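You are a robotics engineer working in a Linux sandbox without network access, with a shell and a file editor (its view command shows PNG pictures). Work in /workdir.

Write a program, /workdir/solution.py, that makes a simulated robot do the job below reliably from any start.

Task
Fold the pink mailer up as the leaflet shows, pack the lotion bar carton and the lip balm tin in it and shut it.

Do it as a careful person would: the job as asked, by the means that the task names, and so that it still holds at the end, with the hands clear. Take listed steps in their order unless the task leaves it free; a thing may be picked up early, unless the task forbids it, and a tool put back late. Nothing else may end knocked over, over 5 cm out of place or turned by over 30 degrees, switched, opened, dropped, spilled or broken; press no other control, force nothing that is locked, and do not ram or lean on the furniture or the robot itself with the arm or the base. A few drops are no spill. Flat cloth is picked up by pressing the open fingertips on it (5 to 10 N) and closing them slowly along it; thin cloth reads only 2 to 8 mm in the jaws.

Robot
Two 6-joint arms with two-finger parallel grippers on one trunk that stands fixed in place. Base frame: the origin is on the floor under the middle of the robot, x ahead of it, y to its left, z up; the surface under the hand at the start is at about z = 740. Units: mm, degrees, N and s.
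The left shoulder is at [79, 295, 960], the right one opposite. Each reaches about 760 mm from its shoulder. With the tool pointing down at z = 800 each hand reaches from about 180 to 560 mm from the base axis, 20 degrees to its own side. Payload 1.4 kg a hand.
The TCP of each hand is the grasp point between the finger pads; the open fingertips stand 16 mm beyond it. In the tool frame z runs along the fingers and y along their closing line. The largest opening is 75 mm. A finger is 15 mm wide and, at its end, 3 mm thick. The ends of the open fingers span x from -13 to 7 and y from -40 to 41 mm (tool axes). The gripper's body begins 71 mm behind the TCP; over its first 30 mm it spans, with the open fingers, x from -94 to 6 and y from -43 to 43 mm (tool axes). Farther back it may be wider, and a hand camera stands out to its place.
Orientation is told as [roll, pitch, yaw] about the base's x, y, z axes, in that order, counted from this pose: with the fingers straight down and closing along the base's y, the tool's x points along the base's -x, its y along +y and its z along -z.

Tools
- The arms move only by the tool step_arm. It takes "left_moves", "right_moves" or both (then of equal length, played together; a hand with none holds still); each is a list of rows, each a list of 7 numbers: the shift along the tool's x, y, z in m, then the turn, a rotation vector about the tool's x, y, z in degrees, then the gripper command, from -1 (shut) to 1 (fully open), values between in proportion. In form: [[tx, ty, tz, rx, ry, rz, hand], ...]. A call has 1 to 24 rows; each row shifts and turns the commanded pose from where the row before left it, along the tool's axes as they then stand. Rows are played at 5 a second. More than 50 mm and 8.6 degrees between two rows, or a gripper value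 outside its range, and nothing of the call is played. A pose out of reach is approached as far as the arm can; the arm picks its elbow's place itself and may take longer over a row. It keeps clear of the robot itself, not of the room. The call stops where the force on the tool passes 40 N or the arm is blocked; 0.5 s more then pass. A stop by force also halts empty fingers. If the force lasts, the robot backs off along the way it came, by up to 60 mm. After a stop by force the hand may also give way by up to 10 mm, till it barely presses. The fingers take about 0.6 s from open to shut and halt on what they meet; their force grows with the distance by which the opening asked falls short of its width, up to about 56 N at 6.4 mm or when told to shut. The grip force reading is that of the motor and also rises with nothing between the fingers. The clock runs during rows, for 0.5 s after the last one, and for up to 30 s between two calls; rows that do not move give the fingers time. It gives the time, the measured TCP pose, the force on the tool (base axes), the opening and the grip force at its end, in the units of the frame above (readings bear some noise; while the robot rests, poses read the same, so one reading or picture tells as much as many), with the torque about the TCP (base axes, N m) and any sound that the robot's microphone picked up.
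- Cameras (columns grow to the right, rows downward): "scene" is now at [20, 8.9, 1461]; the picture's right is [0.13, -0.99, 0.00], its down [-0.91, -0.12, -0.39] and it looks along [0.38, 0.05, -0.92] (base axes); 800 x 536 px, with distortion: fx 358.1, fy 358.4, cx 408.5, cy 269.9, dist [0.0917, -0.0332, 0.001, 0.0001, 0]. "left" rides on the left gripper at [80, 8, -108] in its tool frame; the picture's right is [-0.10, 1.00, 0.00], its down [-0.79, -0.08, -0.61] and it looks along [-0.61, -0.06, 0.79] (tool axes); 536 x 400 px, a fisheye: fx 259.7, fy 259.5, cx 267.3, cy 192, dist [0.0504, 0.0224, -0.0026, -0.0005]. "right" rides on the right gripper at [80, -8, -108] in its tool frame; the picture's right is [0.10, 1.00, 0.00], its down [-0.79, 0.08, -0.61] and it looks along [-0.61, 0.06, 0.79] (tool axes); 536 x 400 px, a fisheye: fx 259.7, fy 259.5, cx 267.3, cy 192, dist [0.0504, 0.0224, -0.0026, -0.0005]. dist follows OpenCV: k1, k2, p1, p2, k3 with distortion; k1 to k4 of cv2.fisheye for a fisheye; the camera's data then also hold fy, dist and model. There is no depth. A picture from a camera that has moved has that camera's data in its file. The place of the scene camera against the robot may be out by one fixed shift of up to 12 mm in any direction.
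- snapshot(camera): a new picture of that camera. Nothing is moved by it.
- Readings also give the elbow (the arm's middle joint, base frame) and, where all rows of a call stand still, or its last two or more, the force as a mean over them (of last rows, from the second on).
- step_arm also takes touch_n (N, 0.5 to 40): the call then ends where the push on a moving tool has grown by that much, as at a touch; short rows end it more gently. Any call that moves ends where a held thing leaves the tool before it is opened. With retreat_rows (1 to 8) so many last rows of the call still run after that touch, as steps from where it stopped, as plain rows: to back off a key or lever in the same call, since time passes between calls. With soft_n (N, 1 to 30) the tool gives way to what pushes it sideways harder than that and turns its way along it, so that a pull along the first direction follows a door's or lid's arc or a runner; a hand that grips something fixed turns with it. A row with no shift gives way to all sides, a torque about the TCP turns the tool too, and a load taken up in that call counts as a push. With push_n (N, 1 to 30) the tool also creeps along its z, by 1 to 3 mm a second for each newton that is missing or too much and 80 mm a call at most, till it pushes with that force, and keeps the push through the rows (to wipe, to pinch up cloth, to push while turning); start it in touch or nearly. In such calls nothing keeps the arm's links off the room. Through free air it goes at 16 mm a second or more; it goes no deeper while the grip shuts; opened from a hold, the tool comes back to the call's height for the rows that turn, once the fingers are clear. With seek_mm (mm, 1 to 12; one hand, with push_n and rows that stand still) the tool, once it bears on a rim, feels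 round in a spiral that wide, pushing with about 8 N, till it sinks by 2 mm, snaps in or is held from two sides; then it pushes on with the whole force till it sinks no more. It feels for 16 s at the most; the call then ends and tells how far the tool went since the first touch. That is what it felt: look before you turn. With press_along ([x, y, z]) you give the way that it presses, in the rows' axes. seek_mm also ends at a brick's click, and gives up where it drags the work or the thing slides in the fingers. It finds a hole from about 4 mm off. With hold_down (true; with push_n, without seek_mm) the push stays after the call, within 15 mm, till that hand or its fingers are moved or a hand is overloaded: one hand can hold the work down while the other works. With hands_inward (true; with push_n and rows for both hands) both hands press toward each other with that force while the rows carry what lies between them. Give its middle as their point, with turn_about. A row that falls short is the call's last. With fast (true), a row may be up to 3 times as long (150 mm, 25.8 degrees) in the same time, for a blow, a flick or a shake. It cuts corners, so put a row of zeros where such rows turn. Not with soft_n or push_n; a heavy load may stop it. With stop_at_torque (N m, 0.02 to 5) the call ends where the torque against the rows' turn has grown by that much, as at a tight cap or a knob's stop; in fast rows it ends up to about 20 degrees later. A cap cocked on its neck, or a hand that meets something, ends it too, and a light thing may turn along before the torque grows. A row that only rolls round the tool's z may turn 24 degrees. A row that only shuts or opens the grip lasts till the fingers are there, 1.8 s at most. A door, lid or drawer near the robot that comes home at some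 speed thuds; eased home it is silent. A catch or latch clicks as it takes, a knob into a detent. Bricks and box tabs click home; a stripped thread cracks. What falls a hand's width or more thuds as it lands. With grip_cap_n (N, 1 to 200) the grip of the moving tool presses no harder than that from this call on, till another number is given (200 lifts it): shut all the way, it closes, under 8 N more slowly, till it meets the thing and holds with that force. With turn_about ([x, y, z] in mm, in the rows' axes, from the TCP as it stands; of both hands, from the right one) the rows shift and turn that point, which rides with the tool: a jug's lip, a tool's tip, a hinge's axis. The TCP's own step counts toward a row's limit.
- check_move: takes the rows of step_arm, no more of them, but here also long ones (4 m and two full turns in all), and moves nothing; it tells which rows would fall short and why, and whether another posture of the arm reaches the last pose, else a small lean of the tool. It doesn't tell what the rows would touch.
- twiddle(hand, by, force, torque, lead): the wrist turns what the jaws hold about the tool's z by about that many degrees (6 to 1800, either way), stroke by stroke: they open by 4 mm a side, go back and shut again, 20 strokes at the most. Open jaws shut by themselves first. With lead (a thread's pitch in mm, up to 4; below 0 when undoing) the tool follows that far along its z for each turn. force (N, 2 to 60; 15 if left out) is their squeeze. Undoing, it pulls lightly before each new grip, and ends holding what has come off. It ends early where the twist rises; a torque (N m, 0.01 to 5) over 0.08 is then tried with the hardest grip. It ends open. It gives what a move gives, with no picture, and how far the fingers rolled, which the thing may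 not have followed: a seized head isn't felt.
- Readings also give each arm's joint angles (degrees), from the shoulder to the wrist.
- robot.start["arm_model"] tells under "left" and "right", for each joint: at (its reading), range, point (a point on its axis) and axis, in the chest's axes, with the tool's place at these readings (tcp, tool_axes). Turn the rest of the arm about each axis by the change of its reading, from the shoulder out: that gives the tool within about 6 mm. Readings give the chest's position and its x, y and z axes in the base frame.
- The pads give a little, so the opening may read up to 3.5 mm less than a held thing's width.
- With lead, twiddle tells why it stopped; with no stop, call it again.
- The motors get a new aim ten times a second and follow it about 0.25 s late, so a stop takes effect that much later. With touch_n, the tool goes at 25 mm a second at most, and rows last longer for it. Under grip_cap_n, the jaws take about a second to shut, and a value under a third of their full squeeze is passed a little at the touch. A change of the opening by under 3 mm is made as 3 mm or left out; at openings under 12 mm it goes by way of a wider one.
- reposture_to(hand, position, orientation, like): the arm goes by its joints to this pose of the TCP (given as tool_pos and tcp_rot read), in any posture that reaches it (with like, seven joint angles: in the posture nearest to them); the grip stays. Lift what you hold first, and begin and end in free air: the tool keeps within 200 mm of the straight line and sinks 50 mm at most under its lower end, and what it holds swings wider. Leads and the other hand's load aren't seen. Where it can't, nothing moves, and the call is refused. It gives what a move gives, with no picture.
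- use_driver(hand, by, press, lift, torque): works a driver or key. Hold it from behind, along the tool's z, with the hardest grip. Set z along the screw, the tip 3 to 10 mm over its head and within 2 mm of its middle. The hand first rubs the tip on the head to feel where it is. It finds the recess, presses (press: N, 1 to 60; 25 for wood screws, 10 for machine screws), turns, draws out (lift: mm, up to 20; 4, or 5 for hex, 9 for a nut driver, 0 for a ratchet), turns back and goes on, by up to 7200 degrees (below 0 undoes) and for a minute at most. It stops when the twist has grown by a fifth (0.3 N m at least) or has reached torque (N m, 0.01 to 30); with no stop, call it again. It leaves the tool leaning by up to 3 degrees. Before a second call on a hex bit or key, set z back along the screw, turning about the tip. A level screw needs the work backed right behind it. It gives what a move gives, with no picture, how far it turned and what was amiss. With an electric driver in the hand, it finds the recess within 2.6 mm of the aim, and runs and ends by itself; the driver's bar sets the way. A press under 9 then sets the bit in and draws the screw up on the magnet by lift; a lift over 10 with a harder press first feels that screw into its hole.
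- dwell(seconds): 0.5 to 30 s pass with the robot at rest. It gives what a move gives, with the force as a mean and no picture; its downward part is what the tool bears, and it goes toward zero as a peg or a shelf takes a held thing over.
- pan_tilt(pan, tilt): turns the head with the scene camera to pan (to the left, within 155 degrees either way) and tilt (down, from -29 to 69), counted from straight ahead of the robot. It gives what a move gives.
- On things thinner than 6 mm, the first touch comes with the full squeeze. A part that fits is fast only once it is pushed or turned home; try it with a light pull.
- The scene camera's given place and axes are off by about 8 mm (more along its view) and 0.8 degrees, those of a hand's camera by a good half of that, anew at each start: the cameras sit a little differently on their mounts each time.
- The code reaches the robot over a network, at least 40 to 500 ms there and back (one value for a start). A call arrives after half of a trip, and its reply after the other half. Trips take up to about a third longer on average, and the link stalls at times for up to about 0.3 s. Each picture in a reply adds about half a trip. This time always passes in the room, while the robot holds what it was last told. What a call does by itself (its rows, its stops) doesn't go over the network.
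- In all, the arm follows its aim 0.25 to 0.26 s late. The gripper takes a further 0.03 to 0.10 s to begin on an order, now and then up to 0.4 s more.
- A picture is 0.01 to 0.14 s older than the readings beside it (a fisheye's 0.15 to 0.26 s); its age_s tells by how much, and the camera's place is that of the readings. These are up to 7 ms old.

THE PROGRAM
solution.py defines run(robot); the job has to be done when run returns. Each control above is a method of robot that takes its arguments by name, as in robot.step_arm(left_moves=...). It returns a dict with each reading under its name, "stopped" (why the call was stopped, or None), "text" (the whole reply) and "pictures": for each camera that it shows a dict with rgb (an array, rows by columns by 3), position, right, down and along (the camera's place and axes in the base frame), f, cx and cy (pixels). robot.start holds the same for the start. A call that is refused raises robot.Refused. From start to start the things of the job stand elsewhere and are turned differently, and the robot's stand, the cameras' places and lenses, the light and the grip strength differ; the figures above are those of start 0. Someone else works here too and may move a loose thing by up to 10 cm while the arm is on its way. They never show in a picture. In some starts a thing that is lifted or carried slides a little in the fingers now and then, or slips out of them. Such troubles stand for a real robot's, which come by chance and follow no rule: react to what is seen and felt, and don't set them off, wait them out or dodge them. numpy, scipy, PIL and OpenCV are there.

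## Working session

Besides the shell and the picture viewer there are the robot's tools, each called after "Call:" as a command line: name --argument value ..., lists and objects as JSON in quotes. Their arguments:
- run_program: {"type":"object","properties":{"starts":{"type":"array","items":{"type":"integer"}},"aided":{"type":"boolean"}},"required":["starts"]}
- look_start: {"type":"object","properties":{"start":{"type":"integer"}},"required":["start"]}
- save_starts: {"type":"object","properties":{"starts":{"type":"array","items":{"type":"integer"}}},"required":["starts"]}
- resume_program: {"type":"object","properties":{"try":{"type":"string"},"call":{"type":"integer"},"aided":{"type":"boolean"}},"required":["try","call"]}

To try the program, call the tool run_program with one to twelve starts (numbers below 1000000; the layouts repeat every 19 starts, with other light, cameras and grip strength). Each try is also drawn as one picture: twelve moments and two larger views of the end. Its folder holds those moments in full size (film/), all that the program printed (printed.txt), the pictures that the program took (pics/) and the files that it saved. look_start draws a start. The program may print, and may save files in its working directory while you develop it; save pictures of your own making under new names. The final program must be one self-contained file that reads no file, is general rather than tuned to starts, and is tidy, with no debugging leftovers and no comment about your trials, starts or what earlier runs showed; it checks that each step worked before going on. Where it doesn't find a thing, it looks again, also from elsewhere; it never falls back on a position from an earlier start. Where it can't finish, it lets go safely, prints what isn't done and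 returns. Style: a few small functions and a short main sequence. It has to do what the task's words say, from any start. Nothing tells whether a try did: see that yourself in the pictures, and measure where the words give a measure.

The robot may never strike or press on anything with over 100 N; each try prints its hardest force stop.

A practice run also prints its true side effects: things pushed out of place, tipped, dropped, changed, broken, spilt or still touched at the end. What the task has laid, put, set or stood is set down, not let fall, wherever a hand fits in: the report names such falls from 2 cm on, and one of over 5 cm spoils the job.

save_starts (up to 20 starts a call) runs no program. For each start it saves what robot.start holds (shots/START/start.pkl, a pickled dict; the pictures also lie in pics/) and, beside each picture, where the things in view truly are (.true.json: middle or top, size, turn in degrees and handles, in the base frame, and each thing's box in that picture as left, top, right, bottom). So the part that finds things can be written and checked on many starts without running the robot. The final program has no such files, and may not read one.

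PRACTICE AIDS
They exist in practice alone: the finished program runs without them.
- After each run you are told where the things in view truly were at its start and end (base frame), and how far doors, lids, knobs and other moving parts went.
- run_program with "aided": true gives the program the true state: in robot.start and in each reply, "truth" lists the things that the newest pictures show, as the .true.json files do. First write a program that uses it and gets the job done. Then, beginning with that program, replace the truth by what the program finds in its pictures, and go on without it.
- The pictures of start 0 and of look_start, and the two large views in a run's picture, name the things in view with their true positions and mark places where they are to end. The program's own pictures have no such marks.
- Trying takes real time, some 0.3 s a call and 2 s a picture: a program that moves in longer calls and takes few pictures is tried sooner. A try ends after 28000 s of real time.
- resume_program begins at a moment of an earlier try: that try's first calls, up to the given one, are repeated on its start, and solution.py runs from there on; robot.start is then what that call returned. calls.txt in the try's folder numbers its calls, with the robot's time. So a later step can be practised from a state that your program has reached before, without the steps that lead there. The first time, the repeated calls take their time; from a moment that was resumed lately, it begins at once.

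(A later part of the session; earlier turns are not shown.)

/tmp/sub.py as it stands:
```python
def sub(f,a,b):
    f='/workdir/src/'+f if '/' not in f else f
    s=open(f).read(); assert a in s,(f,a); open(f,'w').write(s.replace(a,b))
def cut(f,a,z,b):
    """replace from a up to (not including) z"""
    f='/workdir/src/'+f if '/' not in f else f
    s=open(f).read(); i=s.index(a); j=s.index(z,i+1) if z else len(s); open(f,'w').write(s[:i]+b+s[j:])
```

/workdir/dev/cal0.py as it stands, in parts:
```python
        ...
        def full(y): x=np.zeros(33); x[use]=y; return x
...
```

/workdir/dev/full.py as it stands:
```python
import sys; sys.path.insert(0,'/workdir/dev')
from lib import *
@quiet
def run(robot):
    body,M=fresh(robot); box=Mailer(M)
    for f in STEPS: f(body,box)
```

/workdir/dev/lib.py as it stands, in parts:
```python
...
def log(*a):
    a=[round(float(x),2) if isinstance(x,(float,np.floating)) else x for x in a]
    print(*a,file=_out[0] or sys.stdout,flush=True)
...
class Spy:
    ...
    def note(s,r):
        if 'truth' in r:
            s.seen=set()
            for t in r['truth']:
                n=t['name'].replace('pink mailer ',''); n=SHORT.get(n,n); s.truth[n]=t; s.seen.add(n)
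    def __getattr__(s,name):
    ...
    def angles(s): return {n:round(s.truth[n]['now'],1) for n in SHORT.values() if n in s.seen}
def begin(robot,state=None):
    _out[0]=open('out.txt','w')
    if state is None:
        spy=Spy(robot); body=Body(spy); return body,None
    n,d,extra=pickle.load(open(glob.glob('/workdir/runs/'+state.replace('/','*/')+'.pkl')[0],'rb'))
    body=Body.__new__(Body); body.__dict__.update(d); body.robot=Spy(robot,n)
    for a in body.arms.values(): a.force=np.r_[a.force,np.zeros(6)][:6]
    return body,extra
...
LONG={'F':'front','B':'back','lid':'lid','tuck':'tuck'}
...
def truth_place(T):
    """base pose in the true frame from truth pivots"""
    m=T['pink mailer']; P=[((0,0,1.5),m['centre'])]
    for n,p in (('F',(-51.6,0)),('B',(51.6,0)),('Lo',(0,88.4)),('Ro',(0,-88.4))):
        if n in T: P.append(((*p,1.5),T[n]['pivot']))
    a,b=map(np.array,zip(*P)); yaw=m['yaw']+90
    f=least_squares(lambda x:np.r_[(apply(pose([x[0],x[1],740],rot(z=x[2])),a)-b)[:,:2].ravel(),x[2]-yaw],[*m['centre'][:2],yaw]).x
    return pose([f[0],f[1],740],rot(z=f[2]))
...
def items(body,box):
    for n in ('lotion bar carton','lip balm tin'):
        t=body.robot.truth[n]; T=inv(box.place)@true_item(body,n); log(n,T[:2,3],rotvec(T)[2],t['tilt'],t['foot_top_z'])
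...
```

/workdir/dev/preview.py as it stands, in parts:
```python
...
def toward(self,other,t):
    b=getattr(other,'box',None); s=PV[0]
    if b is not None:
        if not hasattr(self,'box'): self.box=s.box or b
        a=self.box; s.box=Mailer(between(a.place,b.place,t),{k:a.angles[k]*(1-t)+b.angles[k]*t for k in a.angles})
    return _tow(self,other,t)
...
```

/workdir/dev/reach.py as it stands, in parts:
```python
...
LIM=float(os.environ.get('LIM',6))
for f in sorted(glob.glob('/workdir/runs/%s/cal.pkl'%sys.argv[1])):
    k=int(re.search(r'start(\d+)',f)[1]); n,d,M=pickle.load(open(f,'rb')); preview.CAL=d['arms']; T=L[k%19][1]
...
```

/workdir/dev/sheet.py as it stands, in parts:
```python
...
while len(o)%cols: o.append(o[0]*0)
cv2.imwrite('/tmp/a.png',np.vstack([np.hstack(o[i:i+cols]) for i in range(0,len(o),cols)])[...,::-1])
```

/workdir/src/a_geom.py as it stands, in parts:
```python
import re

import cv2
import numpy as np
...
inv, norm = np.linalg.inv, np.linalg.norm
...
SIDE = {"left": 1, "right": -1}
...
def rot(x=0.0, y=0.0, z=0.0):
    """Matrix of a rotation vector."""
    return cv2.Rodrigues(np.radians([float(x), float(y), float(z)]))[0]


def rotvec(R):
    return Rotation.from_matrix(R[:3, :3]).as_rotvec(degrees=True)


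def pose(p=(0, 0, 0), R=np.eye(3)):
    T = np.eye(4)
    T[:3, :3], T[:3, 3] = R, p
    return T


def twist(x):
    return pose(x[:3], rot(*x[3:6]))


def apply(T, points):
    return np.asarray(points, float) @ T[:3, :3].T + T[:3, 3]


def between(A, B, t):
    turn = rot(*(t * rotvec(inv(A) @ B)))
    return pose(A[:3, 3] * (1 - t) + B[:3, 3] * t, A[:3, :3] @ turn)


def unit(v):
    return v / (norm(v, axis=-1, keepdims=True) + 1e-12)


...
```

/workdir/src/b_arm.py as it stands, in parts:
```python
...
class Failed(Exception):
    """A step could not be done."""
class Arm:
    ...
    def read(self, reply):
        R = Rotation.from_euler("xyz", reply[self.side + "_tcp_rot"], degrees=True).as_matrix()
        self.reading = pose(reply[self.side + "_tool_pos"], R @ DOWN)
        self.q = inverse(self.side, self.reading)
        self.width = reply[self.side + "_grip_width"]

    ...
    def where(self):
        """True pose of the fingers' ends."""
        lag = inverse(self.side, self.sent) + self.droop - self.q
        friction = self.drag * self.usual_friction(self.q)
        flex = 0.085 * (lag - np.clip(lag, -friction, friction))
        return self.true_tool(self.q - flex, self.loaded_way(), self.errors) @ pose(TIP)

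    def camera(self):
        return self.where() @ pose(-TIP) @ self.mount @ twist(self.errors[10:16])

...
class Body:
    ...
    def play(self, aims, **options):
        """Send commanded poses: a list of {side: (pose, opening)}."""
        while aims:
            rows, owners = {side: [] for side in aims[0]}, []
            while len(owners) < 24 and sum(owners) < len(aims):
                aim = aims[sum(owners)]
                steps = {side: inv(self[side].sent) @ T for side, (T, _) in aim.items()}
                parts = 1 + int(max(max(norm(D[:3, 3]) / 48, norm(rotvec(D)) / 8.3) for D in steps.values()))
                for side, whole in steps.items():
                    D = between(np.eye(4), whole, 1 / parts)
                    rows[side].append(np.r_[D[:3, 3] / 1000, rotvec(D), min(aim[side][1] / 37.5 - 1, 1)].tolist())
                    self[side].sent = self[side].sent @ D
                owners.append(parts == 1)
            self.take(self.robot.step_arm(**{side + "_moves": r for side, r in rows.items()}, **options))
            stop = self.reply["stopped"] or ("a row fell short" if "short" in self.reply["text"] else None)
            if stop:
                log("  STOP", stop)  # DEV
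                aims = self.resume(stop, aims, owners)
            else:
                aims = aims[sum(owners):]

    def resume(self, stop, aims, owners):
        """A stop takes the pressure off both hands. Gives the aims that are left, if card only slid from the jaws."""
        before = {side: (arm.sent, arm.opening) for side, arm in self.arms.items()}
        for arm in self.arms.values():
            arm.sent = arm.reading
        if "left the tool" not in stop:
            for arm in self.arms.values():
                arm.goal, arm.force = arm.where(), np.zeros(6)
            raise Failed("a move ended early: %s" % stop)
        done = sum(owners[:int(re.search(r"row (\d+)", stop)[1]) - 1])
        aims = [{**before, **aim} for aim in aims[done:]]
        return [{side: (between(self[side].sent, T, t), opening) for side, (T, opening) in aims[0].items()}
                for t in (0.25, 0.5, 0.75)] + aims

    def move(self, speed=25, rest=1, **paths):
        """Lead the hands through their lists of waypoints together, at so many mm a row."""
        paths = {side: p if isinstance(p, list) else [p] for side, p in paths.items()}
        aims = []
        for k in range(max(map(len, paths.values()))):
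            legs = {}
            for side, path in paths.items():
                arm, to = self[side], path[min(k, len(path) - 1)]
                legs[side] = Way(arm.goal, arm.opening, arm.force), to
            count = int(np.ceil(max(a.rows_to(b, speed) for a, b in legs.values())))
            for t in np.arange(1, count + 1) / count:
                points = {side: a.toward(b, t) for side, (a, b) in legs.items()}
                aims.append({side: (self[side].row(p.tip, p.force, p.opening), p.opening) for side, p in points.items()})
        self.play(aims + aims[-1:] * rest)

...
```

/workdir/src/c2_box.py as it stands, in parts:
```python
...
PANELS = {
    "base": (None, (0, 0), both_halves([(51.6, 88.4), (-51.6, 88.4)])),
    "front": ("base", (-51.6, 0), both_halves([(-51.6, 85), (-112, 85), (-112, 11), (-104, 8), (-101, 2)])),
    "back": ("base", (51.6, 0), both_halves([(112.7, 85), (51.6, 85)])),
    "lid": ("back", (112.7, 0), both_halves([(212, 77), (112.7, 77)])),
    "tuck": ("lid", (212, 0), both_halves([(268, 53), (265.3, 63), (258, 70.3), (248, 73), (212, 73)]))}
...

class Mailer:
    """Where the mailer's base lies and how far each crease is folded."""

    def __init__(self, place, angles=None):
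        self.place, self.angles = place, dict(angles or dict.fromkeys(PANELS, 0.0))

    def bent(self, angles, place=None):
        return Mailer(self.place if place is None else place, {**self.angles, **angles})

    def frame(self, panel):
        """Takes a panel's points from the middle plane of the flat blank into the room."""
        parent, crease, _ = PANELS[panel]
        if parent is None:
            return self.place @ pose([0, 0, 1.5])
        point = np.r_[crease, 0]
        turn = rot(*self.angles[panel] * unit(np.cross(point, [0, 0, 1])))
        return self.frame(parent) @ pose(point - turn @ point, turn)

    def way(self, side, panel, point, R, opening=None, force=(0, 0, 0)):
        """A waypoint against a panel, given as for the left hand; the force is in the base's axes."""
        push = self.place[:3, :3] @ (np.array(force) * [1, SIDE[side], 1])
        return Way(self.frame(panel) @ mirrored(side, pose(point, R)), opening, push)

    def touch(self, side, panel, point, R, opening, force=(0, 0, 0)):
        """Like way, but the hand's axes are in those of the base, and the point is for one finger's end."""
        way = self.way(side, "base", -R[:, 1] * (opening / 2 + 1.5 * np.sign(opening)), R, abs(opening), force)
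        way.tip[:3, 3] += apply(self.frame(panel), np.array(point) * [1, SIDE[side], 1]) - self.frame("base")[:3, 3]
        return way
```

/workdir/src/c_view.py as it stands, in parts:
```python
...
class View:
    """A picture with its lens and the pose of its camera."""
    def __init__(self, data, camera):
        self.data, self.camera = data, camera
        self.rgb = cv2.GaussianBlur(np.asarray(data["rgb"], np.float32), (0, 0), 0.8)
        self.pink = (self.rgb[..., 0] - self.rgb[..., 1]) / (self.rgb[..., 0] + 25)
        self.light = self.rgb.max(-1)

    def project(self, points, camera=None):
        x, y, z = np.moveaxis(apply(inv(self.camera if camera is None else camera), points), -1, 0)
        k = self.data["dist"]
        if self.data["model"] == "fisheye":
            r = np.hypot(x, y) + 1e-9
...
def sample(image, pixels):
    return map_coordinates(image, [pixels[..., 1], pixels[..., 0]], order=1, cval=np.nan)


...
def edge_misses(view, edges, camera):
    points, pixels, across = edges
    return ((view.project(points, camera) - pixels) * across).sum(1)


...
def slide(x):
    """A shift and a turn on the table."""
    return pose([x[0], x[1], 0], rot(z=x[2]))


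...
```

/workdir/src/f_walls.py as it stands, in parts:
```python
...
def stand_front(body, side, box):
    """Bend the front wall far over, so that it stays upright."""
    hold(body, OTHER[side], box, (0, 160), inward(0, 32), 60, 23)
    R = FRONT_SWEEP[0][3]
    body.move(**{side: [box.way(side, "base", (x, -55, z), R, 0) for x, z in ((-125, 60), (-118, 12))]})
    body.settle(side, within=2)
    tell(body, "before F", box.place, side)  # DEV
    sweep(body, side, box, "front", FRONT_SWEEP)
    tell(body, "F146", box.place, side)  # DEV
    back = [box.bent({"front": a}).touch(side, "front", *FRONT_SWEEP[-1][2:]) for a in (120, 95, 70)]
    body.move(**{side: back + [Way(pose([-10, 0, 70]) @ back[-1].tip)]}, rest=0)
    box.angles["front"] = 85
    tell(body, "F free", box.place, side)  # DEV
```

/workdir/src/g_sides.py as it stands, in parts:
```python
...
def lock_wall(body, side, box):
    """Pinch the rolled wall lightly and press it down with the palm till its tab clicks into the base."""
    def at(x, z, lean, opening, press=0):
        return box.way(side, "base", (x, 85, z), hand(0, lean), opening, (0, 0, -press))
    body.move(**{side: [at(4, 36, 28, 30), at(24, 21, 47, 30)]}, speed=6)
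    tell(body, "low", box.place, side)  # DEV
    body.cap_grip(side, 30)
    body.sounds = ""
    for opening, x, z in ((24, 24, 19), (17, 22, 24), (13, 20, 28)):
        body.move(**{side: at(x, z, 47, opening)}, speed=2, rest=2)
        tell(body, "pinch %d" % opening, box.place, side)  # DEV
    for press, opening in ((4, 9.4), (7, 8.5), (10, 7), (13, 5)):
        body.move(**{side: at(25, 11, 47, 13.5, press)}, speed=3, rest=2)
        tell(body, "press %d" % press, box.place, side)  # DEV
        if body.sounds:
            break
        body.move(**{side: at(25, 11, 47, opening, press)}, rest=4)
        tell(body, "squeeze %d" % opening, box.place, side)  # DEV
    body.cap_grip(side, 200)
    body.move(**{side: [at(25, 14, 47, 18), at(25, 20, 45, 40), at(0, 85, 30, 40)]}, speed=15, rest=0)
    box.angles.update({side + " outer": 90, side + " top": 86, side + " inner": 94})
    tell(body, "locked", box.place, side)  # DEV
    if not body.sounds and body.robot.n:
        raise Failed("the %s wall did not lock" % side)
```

```bash
cd /workdir; cp dev/full.py solution.py; cat > /tmp/ed.py <<'E'
exec(open('/tmp/sub.py').read())
f='b_arm.py'
sub(f,'''        while aims:
            rows, owners''','''        knocks = 0
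        while aims:
            rows, owners''')
sub(f,'''                aims = self.resume(stop, aims, owners)
''','''                knocks += "force" in stop
                aims = self.resume(stop, aims, owners, knocks)
''')
cut(f,"    def resume(self","    def move(self",'''    def resume(self, stop, aims, owners, knocks):
        """A stop takes the pressure off both hands. Gives the aims that are left, if the stop was a harmless one."""
        before = {side: (arm.sent, arm.opening) for side, arm in self.arms.items()}
        for arm in self.arms.values():
            arm.sent = arm.reading
        brief = "force" in stop and knocks <= 2 and max(norm(self.reply[s + "_contact_force"]) for s in SIDE) < 30
        row = re.search(r"row (\\d+)", stop)
        if not row or not (brief or "left the tool" in stop):
            for arm in self.arms.values():
                arm.goal, arm.force = arm.where(), np.zeros(6)
            raise Failed("a move ended early: %s" % stop)
        aims = [{**before, **aim} for aim in aims[sum(owners[:int(row[1]) - 1]):]]
        return [{side: (between(self[side].sent, T, t), opening) for side, (T, opening) in aims[0].items()}
                for t in (0.1, 0.2, 0.3, 0.45, 0.6, 0.8)] + aims

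''')
sub('f_walls.py','''    body.move(**{side: [box.way(side, "base", (x, -55, z), R, 0) for x, z in ((-125, 60), (-118, 12))]})
''','''    body.move(**{side: box.way(side, "base", (-125, -55, 60), R, 0)}, rest=0)
    body.move(**{side: box.way(side, "base", (-118, -55, 12), R, 0)}, speed=9)
''')
sub('g_sides.py',"((4, 9.4), (7, 8.5), (10, 7), (13, 5))","((7, 8.5), (10, 7), (12, 5), (13, 3), (13, 3))")
E
python3 /tmp/ed.py
cat > src/c_watch.py <<'E'


# ---------------------------------------------------------------- watching the mailer

def rims():
    """Points along the outline of every panel: its number, the point, and the outward normal."""
    rows = []
    for k, (_, _, outline) in enumerate(PANELS.values()):
        corners = np.c_[outline, np.zeros(len(outline))]
        for a, b in zip(corners, np.roll(corners, -1, 0)):
            count = 1 + int(norm(b - a) / 5)
            rows += [(k, a + (b - a) * (i + 0.5) / count, np.cross(unit(b - a), [0, 0, 1])) for i in range(count)]
    return [np.array(column) for column in zip(*rows)]


def panel_map():
    """The flat blank in cells of half a millimetre, each with its panel's number."""
    cells = np.full((1200, 1200), 99, np.uint8)
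    for k, (_, _, outline) in enumerate(PANELS.values()):
        cv2.fillPoly(cells, [np.int32(2 * np.array(outline) + 600.5)], k)
    return cells.T


RIM_PANELS, RIM_POINTS, RIM_NORMALS = rims()
PANEL_MAP = panel_map()


def placed(frames, panels, points):
    return np.einsum("nij,nj->ni", frames[panels, :3, :3], points) + frames[panels, :3, 3]


def first_hits(frames, eye, points):
    """How far behind each point the ray through it first meets a panel; infinite if it meets none."""
    back = inv(frames)
    start, rays = back[:, None, :3, :3] @ eye + back[:, None, :3, 3], (points - eye) @ frames[:, :3, :3]
    t = -start[..., 2] / (rays[..., 2] + 1e-9)
    x, y = np.moveaxis(np.clip(2 * (start + t[..., None] * rays)[..., :2] + 600.5, 0, 1199).astype(int), -1, 0)
    met = PANEL_MAP[x, y] == np.arange(len(frames))[:, None]
    return (np.where(met, t, np.inf).min(0) - 1) * norm(points - eye, axis=1)


class Drawing:
    """How a view would show the rims of the panels, and which of them lie on the mailer's outline."""

    def __init__(self, view, box):
        frames, eye = box.frames(), view.camera[:3, 3]
        points = placed(frames, RIM_PANELS, RIM_POINTS)
        outward, faces = placed(frames, RIM_PANELS, RIM_POINTS + RIM_NORMALS) - points, frames[RIM_PANELS, :3, 2]
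        along = np.cross(faces, outward)
        aside = unit(np.cross(along, points - eye))
        aside *= np.sign((aside * outward).sum(1))[:, None]
        self.points = RIM_POINTS + np.outer(np.tanh(5 * (aside * faces).sum(1)), [0, 0, 1.2])  # the card's thickness
        at = placed(frames, RIM_PANELS, self.points)
        self.view, self.pixels = view, view.project(at)
        step = view.project(at + along) - self.pixels
        self.across, self.length = unit(step[:, ::-1] * [1, -1]), 5 * norm(step, axis=1)
        self.across *= np.sign((self.across * (view.project(at + aside) - self.pixels)).sum(1))[:, None]
        beside, farther = (first_hits(frames, eye, points + d * aside) for d in (2, 5))
        self.outline = np.isinf(beside) & np.isinf(farther)
        self.inner = (beside > 8) & (farther > 8) & ~self.outline

    def agreement(self):
        """Pink pixels that are covered, less bare ones, and a reward for inner edges that the picture shows."""
        cover = np.zeros(self.view.card.shape, np.uint8)
        for k in range(len(PANELS)):
            cv2.fillPoly(cover, [np.int32(self.pixels[RIM_PANELS == k] * 16)], 1, shift=4)
        lines = self.pixels[self.inner, None] + self.across[self.inner, None] * np.array([[-2.3], [-0.7], [1.3]])
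        pink, light = sample(self.view.pink, lines), sample(self.view.light, lines)
        contrast = np.tanh((np.ptp(pink, axis=1) / 0.08) ** 2 + (np.ptp(np.log(light + 10), axis=1) / 0.25) ** 2)
        on_card = np.clip(sample(self.view.card, lines)[:, ::2].min(1) * 3, 0, 1)
        return self.view.card[cover > 0].sum() + 5 * np.nansum((contrast - 0.4) * on_card * self.length[self.inner])

    def edges(self, reach):
        """Where the picture shows the outline: panels, their points, the pixels, and the edge's normals there."""
        k = np.flatnonzero(self.outline)
        pixels, seen = find_edges(self.view, self.pixels[k], self.across[k], reach)
        return RIM_PANELS[k[seen]], self.points[k[seen]], pixels[seen], self.across[k[seen]]


def find_edges(view, pixels, across, reach):
    """Along these short lines, where pink card ends and something light begins, and whether it does."""
    steps = np.arange(-reach - 3, reach + 3.1, 0.5)
    lines = pixels[:, None] + across[:, None] * steps[:, None]
    pink, card = sample(view.pink, lines), sample(view.card, lines)
    drop = np.nan_to_num((pink[:, 3:-9] - pink[:, 9:-3]) * (card[:, :-12] > 0) * (card[:, 12:] < -0.2))
    best = (drop / (1 + (steps[6:-6] / reach) ** 2)).argmax(1)
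    weights = np.maximum(drop - 0.5 * drop.max(1)[:, None], 0) * (abs(np.arange(drop.shape[1]) - best[:, None]) < 6)
    return pixels + across * (weights @ steps[6:-6] / (weights.sum(1) + 1e-9))[:, None], drop.max(1) > 0.035


def fit_outline(views, box, loose, reaches):
    """Fit the mailer's place, the loose creases ({name: how loose}) and the hand cameras to the outline."""
    spread = np.r_[20, 20, 10, list(loose.values()), np.concatenate([view.spread for view in views])]

    def state(x):
        for view, errors in zip(views, x[3 + len(loose):].reshape(-1, 6)):
            view.camera = view.given @ twist(errors)
        return box.bent({name: box.angles[name] + d for name, d in zip(loose, x[3:])}, box.place @ slide(x))

    def misses(x):
        frames = state(x).frames()
        pixels = np.concatenate([edge_misses(view, (placed(frames, *found[:2]), *found[2:]), None)
                                 for view, found in zip(views, edges)])
        scale = max(0.7, reach / 4)
        return np.r_[0.5 * scale * np.sign(pixels) * np.sqrt(np.log1p((pixels / scale) ** 2)), x / spread]
    x = np.r_[np.zeros(3 + len(loose)), np.concatenate([untwist(inv(view.given) @ view.camera) for view in views])]
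    for reach in reaches:
        edges = [Drawing(view, state(x)).edges(reach) for view in views]
        x = least_squares(misses, x, x_scale=spread, method="lm", max_nfev=4 * len(x)).x
    return state(x)


def likeliest(views, boxes):
    return max(boxes, key=lambda box: sum(Drawing(view, box).agreement() for view in views))
E
cat > /tmp/ed.py <<'E'
exec(open('/tmp/sub.py').read())
sub('a_geom.py','''def apply(T''','''def untwist(T):
    return np.r_[T[:3, 3], rotvec(T)]


def apply(T''')
sub('c_view.py','''        self.data, self.camera = data, camera
''','''        self.data, self.camera, self.given = data, camera, camera
        self.spread = np.repeat([3, 0.7] if data["model"] == "fisheye" else [0.2, 0.02], 3)
''')
sub('c_view.py','''        self.light = self.rgb.max(-1)
''','''        self.light = self.rgb.max(-1)
        table = self.rgb[..., 1] >= np.percentile(self.rgb[..., 1], 85)
        lit = np.clip(self.light / np.median(self.light[table]) * 5 - 1.5, 0, 1)
        # 1 on the card, -1 beside it, 0 on the black hands, which may hide it
        self.card = np.clip((self.pink - np.median(self.pink[table]) - 0.11) / 0.07, -lit, 1)
''')
cut('c2_box.py',"    def frame(self","    def way(",'''    def frames(self):
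        """For each panel, what takes its points from the middle plane of the flat blank into the room."""
        frames = {"base": self.place @ pose([0, 0, 1.5])}
        for panel in list(PANELS)[1:]:
            frames[panel] = frames[PANELS[panel][0]] @ hinge(panel, self.angles[panel])
        return np.array(list(frames.values()))

    def frame(self, panel):
        return self.frames()[list(PANELS).index(panel)]

''')
sub('c2_box.py','''class Mailer:''','''@lru_cache(1000)
def hinge(panel, angle):
    x, y = PANELS[panel][1]
    turn = rot(*angle * unit(np.array([y, -x, 0.0])))
    return pose([x, y, 0] - turn @ [x, y, 0], turn)


class Mailer:''')
sub('a_geom.py','import re\n','import re\nfrom functools import lru_cache\n')
E
python3 /tmp/ed.py
cat > dev/vdata.py <<'E'
import sys; sys.path.insert(0,'/workdir/dev')
from lib import *
import lib
def watches(pat,tags=''):
    """(run, tag, views, true box, seen)"""
    for d in sorted(glob.glob('/workdir/runs/'+pat)):
        if not os.path.exists(d+'/cal.pkl'): continue
        to=pickle.load(open(d+'/cal.pkl','rb'))[1]['to_mine']; groups=[]
        for f in sorted(glob.glob(d+'/v*.pkl')):
            _,tag,cam=os.path.basename(f)[:-4].split('_')
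            if not groups or groups[-1][0]!=tag or cam=='scene': groups.append((tag,[]))
            groups[-1][1].append(f)
        for tag,fs in groups:
            if not re.fullmatch(tags or '.*',tag) or not os.path.exists(f'{d}/{tag}.pkl'): continue
            V=[];T={}
            for f in fs:
                data,cam,_,t,*_=pickle.load(open(f,'rb')); V.append(View(data,cam)); T.update(t)
            box=pickle.load(open(f'{d}/{tag}.pkl','rb'))[2][0]
            A={LONG[n]:t['now'] for n,t in T.items() if n in LONG}
            yield d[-11:],tag,V,box.bent(A,to@truth_place(T) if 'pink mailer' in T else None),set(A)
def overlay(view,box,size=(400,300),found=True):
    D=Drawing(view,box); c=(D.pixels.max(0)+D.pixels.min(0))/2; s=min(size[0]/(np.ptp(D.pixels[:,0])+24),size[1]/(np.ptp(D.pixels[:,1])+24))
    A=np.array([[s,0,size[0]/2-s*c[0]],[0,s,size[1]/2-s*c[1]]]); im=cv2.warpAffine(np.ascontiguousarray(view.data['rgb']),A,size,flags=cv2.INTER_CUBIC)
    for P,col in ((D.pixels[D.outline],(0,0,255)),(D.pixels[D.inner],(255,255,0)))+(((D.edges(3)[2],(0,255,0)),) if found else ()):
        for p in P: cv2.circle(im,tuple(np.int32((A@[*p,1])*16)),12,col,-1,cv2.LINE_AA,4)
    return im
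def save(o,cols=3):
    while len(o)%cols: o.append(o[0]*0)
    cv2.imwrite('/tmp/a.png',np.vstack([np.hstack(o[i:i+cols]) for i in range(0,len(o),cols)])[...,::-1])
SH={v:k for k,v in LONG.items()}
def diff(b,t,names):
    D=inv(t.place)@b.place
    return '%5.1f %5.1f %5.1f '%(*D[:2,3],rotvec(D)[2])+' '.join('%s%d%+.0f'%(SH[n],t.angles[n],b.angles[n]-t.angles[n]) for n in names)
E
cat > /tmp/v1.py <<'E'
import sys; sys.path.insert(0,'/workdir/dev')
from vdata import *
o=[]
for run,tag,V,t,seen in watches('079_start36'):
    if 'rolled' in tag: continue
    loose={n:10 for n in PANELS if n in ('front','back','lid','tuck') or 'ear' in n or 'wing' in n}
    t0=time.time(); b=fit_outline(V,t,loose,(10,5,3)); 
    print(tag,diff(b,t,[n for n in loose if n in seen and (abs(b.angles[n]-t.angles[n])>1.5)]),*[untwist(inv(v.given)@v.camera)[3:] for v in V[1:]],'%.1fs'%(time.time()-t0))
    if tag in ('rightears','wings','creased','shut'): o+=[overlay(v,b,(500,375)) for v in (V+V[:1])[:3]]
save(o)
E
python3 /tmp/v1.py
```

```text
room   0.8   0.0   0.0 F0-2 Lfe0+2 Lbe0-2 Rbe0-2 0.2s
held   0.8  -0.2   0.0 F0-2 Lfe0+2 0.1s
lifted   0.2  -0.0  -0.2 Lbe0+3 Lw1-2 [ 0.   0.1 -0.2] 0.3s
taken   0.8   0.3  -0.0 B76+2 tuck0-2 Lfe0+3 Lbe0+6 Lw1-7 Rw0-5 0.3s
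carried   1.5   0.6   0.0 F1-5 B73+2 tuck0-2 Lbe0+5 Rbe0+3 Lw1-6 Rw0-5 0.2s
back   0.8   0.2   0.1 lid-14+2 Rbe-22+3 Lw1-3 Rw0+2 [-0.3  0.3 -0.2] 0.4s
broken   0.4   0.1   0.0 Lbe-22+2 [-0.1 -0.3 -0.1] [-0.1 -0.2 -0.3] 0.6s
front   0.1  -0.0  -0.1 Lbe-22+3 Rbe-22+2 [-0.2 -0.1 -0.2] [-0.4  0.4 -0.1] 0.6s
leftearhold   0.0  -0.8  -0.1 F80+2 B85+2 Rfe-3-2 Lbe-22+3 Rw0-3 [-0.2 -0.  -0.4] 0.4s
leftears   1.6  -0.2  -0.1 Lfe90+7 Lbe100+2 Rbe-22+2 Lw1+2 [-0.2 -0.1 -0.4] [-0.5  0.4 -0.2] 0.5s
rightearhold   1.6   1.2  -0.1 Lfe90+3 Lbe100+4 Rbe-22+3 [-0.4  0.3 -0.1] 0.4s
rightears   1.7  -0.1  -0.1 Lfe90+6 Rfe87+3 Lbe98+4 Rbe85+5 [-0.3 -0.2 -0.4] [-0.5  0.3  0. ] 1.3s
leftheld   0.2  -0.8  -0.4 Rfe87+3 Rbe85+7 [-0.2 -0.  -0.4] 0.3s
lidup   0.3  -0.7  -0.4 Rfe87+4 Rbe85+5 Lw1+2 [-0.4 -0.1 -0.2] 0.3s
leftwall  -0.1   0.1   0.4 Rfe87+3 Rbe85+7 [-0.3 -0.3 -0.4] [-0.6  0.7 -0.2] 0.6s
rightheld  -1.2   0.3   0.7 lid-10+2 Rbe85+5 Lw1-3 Rw0+2 [-0.4  0.7  0.2] 0.4s
rightwall   0.2   0.0   0.1  [-0.4 -0.3 -0.2] [-0.6  0.5 -0.1] 0.5s
leftpacked  -0.2  -0.1   0.1 lid-11+2 [-0.3 -0.  -0.2] 0.3s
rightpacked   0.1   0.4   0.1 lid-14+2 tuck0+2 Rw0+2 [-0.5  0.3  0.1] 0.3s
lidheld   0.8   1.1  -0.0 lid-8+2 tuck0+3 Lw0-2 Rw0+2 [-0.5  0.1  0. ] 0.3s
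wing   0.7   0.8  -0.2 Lw0-2 0.2s
wings   1.0   0.3   0.1 tuck68-2 Lw98+4 [-0.2 -0.2 -0.2] [-0.1  0.2  0. ] 0.6s
creased   0.6   0.3  -0.3 F89+3 Lw98-8 [-0.4  0.3  0.3] 0.5s
shut   0.5   0.3  -0.1 lid91-6 [-0.2 -0.2 -0.3] [-0.3  0.2  0.2] 0.5s
```

View /tmp/a.png

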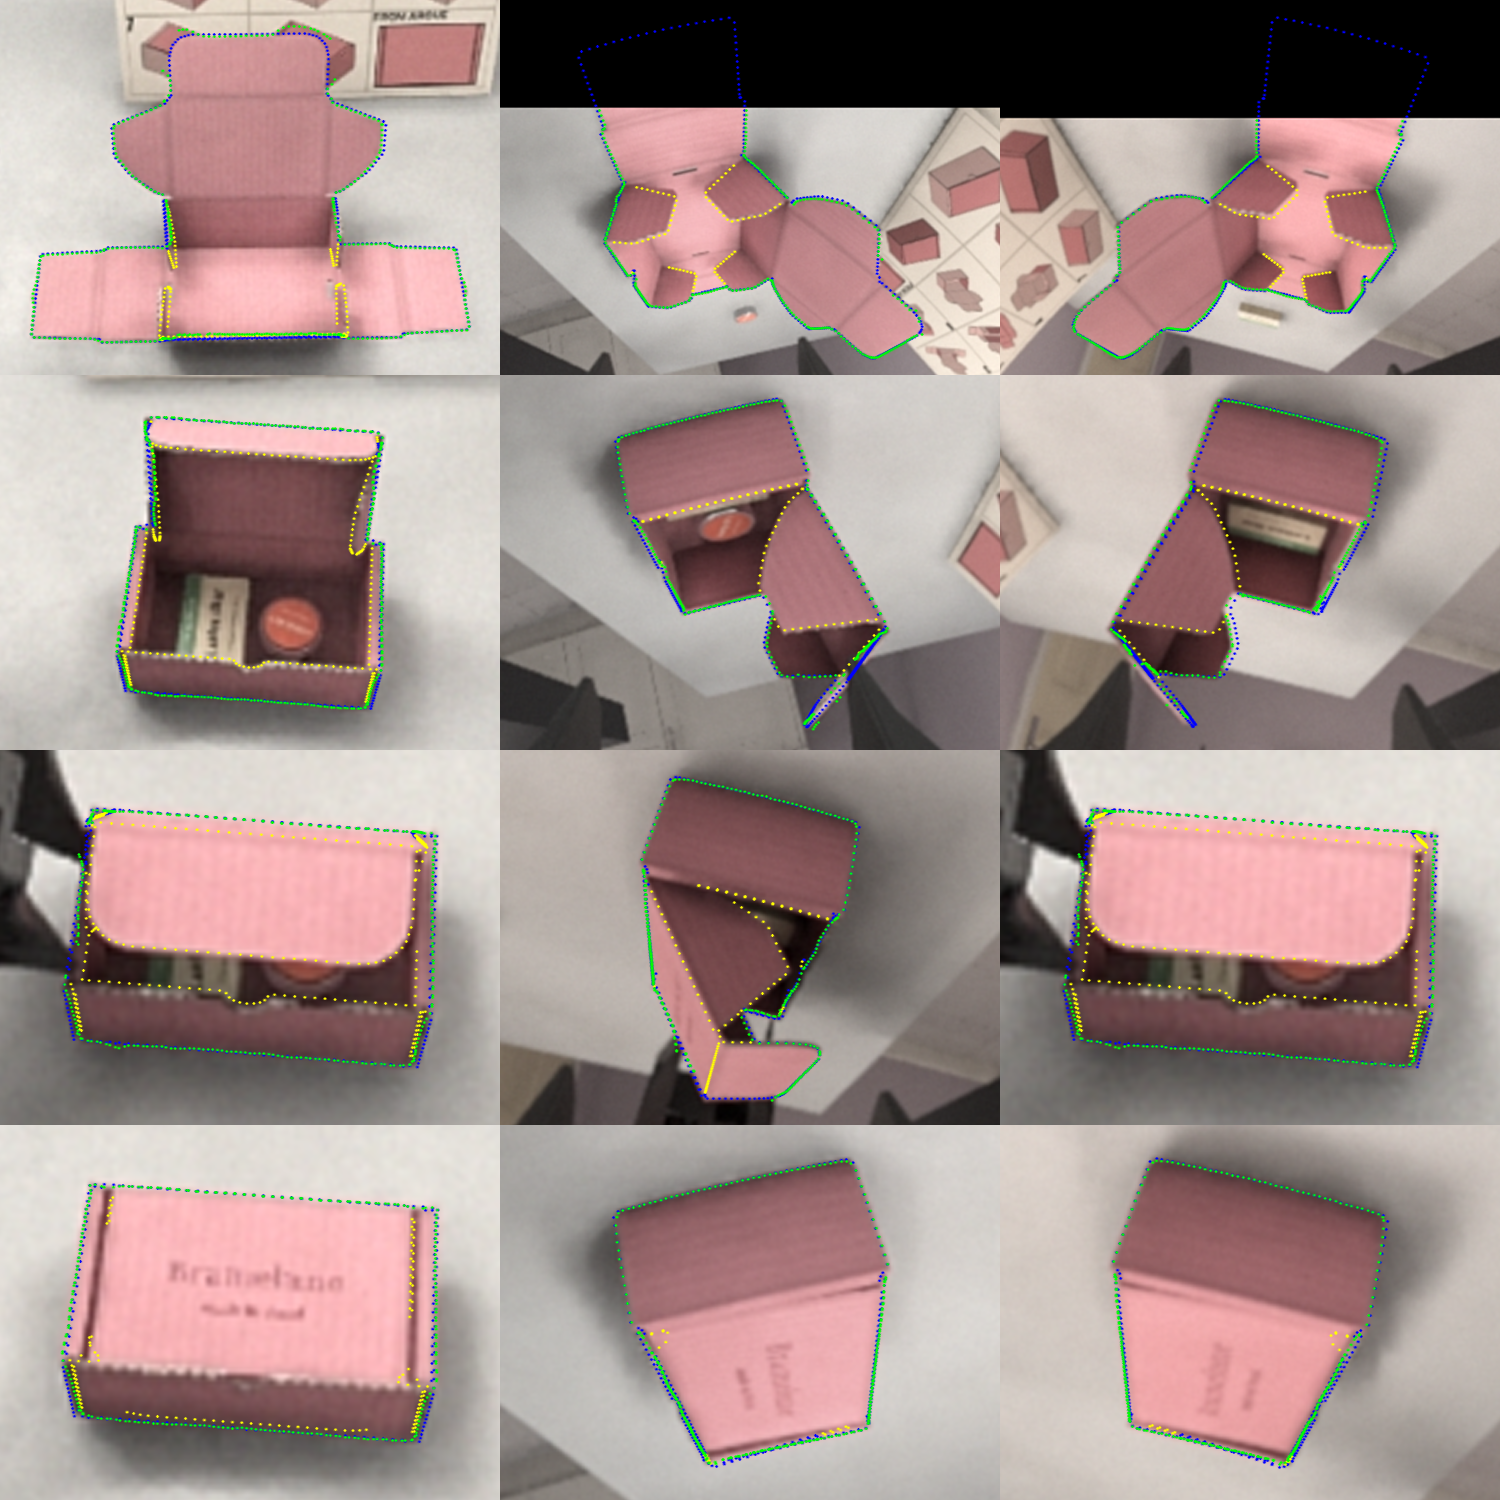

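```bash
cd /workdir; cat >> src/c_watch.py <<'E'


def fit_mailer(views, box, creases):
    """The mailer as the views show it, or None. These creases may be anywhere, the others about where they were."""
    loose = {name: 6 for name, angle in box.angles.items() if abs(angle) > 3 and name not in box.locked}
    loose.update(dict.fromkeys(creases, 20))
    for step in (16, 6, 3):
        before = box
        for axis in np.diag([1, 1, 0.25])[[0, 1, 2, 0]]:
            box = likeliest(views, [box.bent({}, box.place @ slide(k * step * axis)) for k in range(-6, 7)])
        for name in creases:
            box = likeliest(views, [box] + [box.bent({name: angle}) for angle in range(*crease_range(name), 6)])
        box = fit_outline(views, box, loose, (14, 7, 3))
        if step < 16 and max(abs(box.angles[name] - before.angles[name]) for name in PANELS) < 3:
            break
    drawings = [Drawing(view, box) for view in views]
    shown = sum((abs(sample(d.view.card, d.pixels + 3 * d.across))[d.outline] > 0.2).sum() for d in drawings)
    box.fit = sum(len(d.edges(1.5)[0]) for d in drawings) / (shown + 20)  # DEV
    return box if sum(len(d.edges(1.5)[0]) for d in drawings) > 0.5 * (shown + 20) else None


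def crease_range(name):
    return (-42, 130) if "ear" in name or "wing" in name or name == "tuck" else (-24, 91) if name == "lid" else (0, 103)
E
cat > /tmp/ed.py <<'E'
exec(open('/tmp/sub.py').read())
cut('c2_box.py',"    def __init__(self, place","    def frames(",'''    def __init__(self, place):
        self.place, self.angles = place, dict.fromkeys(PANELS, 0.0)
        self.locked = set()  # the creases that the side walls hold

    def bent(self, angles, place=None):
        other = copy(self)
        other.place, other.angles = self.place if place is None else place, {**self.angles, **angles}
        return other

''')
sub('a_geom.py','import re\n','import re\nfrom copy import copy\n')
sub('/workdir/dev/preview.py',"s.box=Mailer(between(a.place,b.place,t),{k:","s.box=Mailer(between(a.place,b.place,t)).bent({k:")
E
python3 /tmp/ed.py
cat > /tmp/v2.py <<'E'
import sys; sys.path.insert(0,'/workdir/dev')
from vdata import *
rng=np.random.default_rng(int(sys.argv[3]) if len(sys.argv)>3 else 0)
def E(s): return [s+' back ear',s+' front ear']
def W(s): return [s+' outer',s+' top',s+' inner']
C={'room':{},'held':{},'lifted':{'back':0},'carried':{'back':70,'lid':10},'broken':{'front':0,'back':70},'front':{'front':25,'back':70},'leftearhold':{},
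 'leftears':dict(zip(E('left'),(-25,0))),'rightears':dict(zip(E('right'),(-25,0))),'leftheld':{'back':88},'leftwall':dict(zip(W('left'),(52,52,64))),'rightwall':dict(zip(W('right'),(52,52,64))),
 'rightpacked':{},'wings':{'lid':-15,'tuck':0,'left wing':0,'right wing':0},'creased':{'lid':10,'tuck':70},'shut':{'lid':50,'tuck':55}}
o=[]
for run,tag,V,t,seen in watches(sys.argv[1],sys.argv[2] or '|'.join(C)):
    t.locked=set()
    for s in SIDE:
        if t.angles[s+' outer']>80 and tag!=s+'wall': t.locked|={'front','back',*E(s),*W(s)}
    c=dict(C[tag])
    if tag=='front': c.update({'left back ear':90,'left front ear':90})
    big=rng.random()<.4; off=rng.normal(size=3)*([45,45,8] if big else [6,6,3])
    t0=time.time(); b=fit_mailer(V,t.bent(c,t.place@slide(off)),list(c))
    print(run[-2:],tag,'BIG' if big else '',b and diff(b,t,[n for n in PANELS if (n in seen or n in c) and (abs(b.angles[n]-t.angles[n])>3)]),b and 'q%.2f'%b.fit,'%.0fs'%(time.time()-t0),flush=True)
E
export OMP_NUM_THREADS=1; (python3 /tmp/v2.py 079_start19 '' > /tmp/o1 2>&1 &  python3 /tmp/v2.py 079_start35 '' 1 > /tmp/o2 2>&1; wait); cat /tmp/o1 /tmp/o2
```

```text
19 room    0.1   0.0   0.1  q0.82 0s
19 held    0.2   0.0   0.0  q0.66 0s
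19 lifted    0.1  -0.1   0.0  q0.78 1s
19 carried    0.2  -0.3  -0.0 lid11+5 q0.92 1s
19 broken   -0.2   0.2   0.0 B94-5 q0.92 3s
19 front BIG  -0.9  -0.0  -0.2 Lbe-22+3 Rbe-22+3 q0.91 3s
19 leftearhold   -0.6  -1.4  -0.2 Rfe-7-4 q0.82 1s
19 leftears   -0.3  -0.5  -0.4 Lfe90+8 Lbe102+6 Rbe-22+3 q0.91 3s
19 rightears BIG  -0.0  -0.5   0.1 Lfe90+4 Rfe88+5 Lbe100+3 Rbe88+4 q0.93 5s
19 leftheld    0.1  -0.9  -0.2 Rbe88+5 q0.88 2s
19 leftwall   -0.5   0.5  -0.2 Lfe89-7 Lbe89-8 Rbe88+6 Lt90+15 Li88-8 q0.94 3s
19 rightwall BIG  -0.2   0.0  -0.0 Rt90+10 q0.92 4s
19 rightpacked BIG  -0.5  -0.2  -0.5  q0.90 1s
19 wings    0.4  -0.7   0.1 tuck71-3 Lw98+9 q0.87 6s
19 creased    0.0  -0.4  -0.2  q0.95 2s
19 shut    0.2  -0.3  -0.1 lid91-6 tuck88+35 q0.98 4s
35 room    0.1  -0.1   0.0  q0.91 0s
35 held BIG   0.2  -0.1   0.0  q0.78 0s
35 lifted    0.2  -0.2   0.0  q0.84 1s
35 carried BIG   0.5  -0.1  -0.1  q0.87 1s
35 broken BIG   0.3   0.4  -0.0 B93-6 Rbe-21+4 q0.81 4s
35 front    0.1  -0.1  -0.2 Lbe-21+3 q0.90 4s
35 leftearhold   -0.1  -1.2  -0.1 Lbe-21+3 q0.79 1s
35 leftears BIG  -0.4  -0.1  -0.1 Lfe91+9 Lbe97+5 q0.94 3s
35 rightears   -0.2  -0.3  -0.2 Lfe91+4 Rfe91+3 Lbe97+4 Rbe89+5 q0.95 3s
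35 leftheld    0.7  -0.5  -0.1 Lbe97+3 Rbe89+4 q0.91 1s
35 leftwall    0.0  -0.0  -0.3 Lfe89-10 Lbe89-9 Rbe88+7 Lt90-17 Li88+30 q0.95 4s
35 rightwall    0.1   0.2  -0.2 Rfe89-8 Rbe89-8 Rt90-19 Ri88+33 q0.94 4s
35 rightpacked    0.2   0.1  -0.4  q0.92 1s
35 wings    0.5  -0.2  -0.2 Lw98+5 q0.95 6s
35 creased    0.6  -0.3   0.1  q0.95 2s
35 shut BIG   0.3  -0.2  -0.2 lid91-6 tuck88+30 q0.97 4s
```

```bash
cd /workdir; python3 - <<'E'
import sys; sys.path.insert(0,'/workdir/dev')
from vdata import *
o=[]
for r in ('079_start35','079_start19'):
    fs=[f for f in sorted(glob.glob(f'runs/{r}/v*.pkl')) if re.search('hover|picked|_over',f)][-10:]
    for f in fs:
        data,cam,box,T,H=pickle.load(open(f,'rb')); im=data['rgb']
        if 'scene' in f:
            x,y=View(data,cam).project(box[:3,3]+[0,0,30]).astype(int); im=im[max(0,y-60):y+60,x-80:x+80]
        else: im=im[20:290,88:448]
        o.append(cv2.resize(im,(340,255),interpolation=cv2.INTER_CUBIC))
save(o,5)
E
```

```text
(no output)
```

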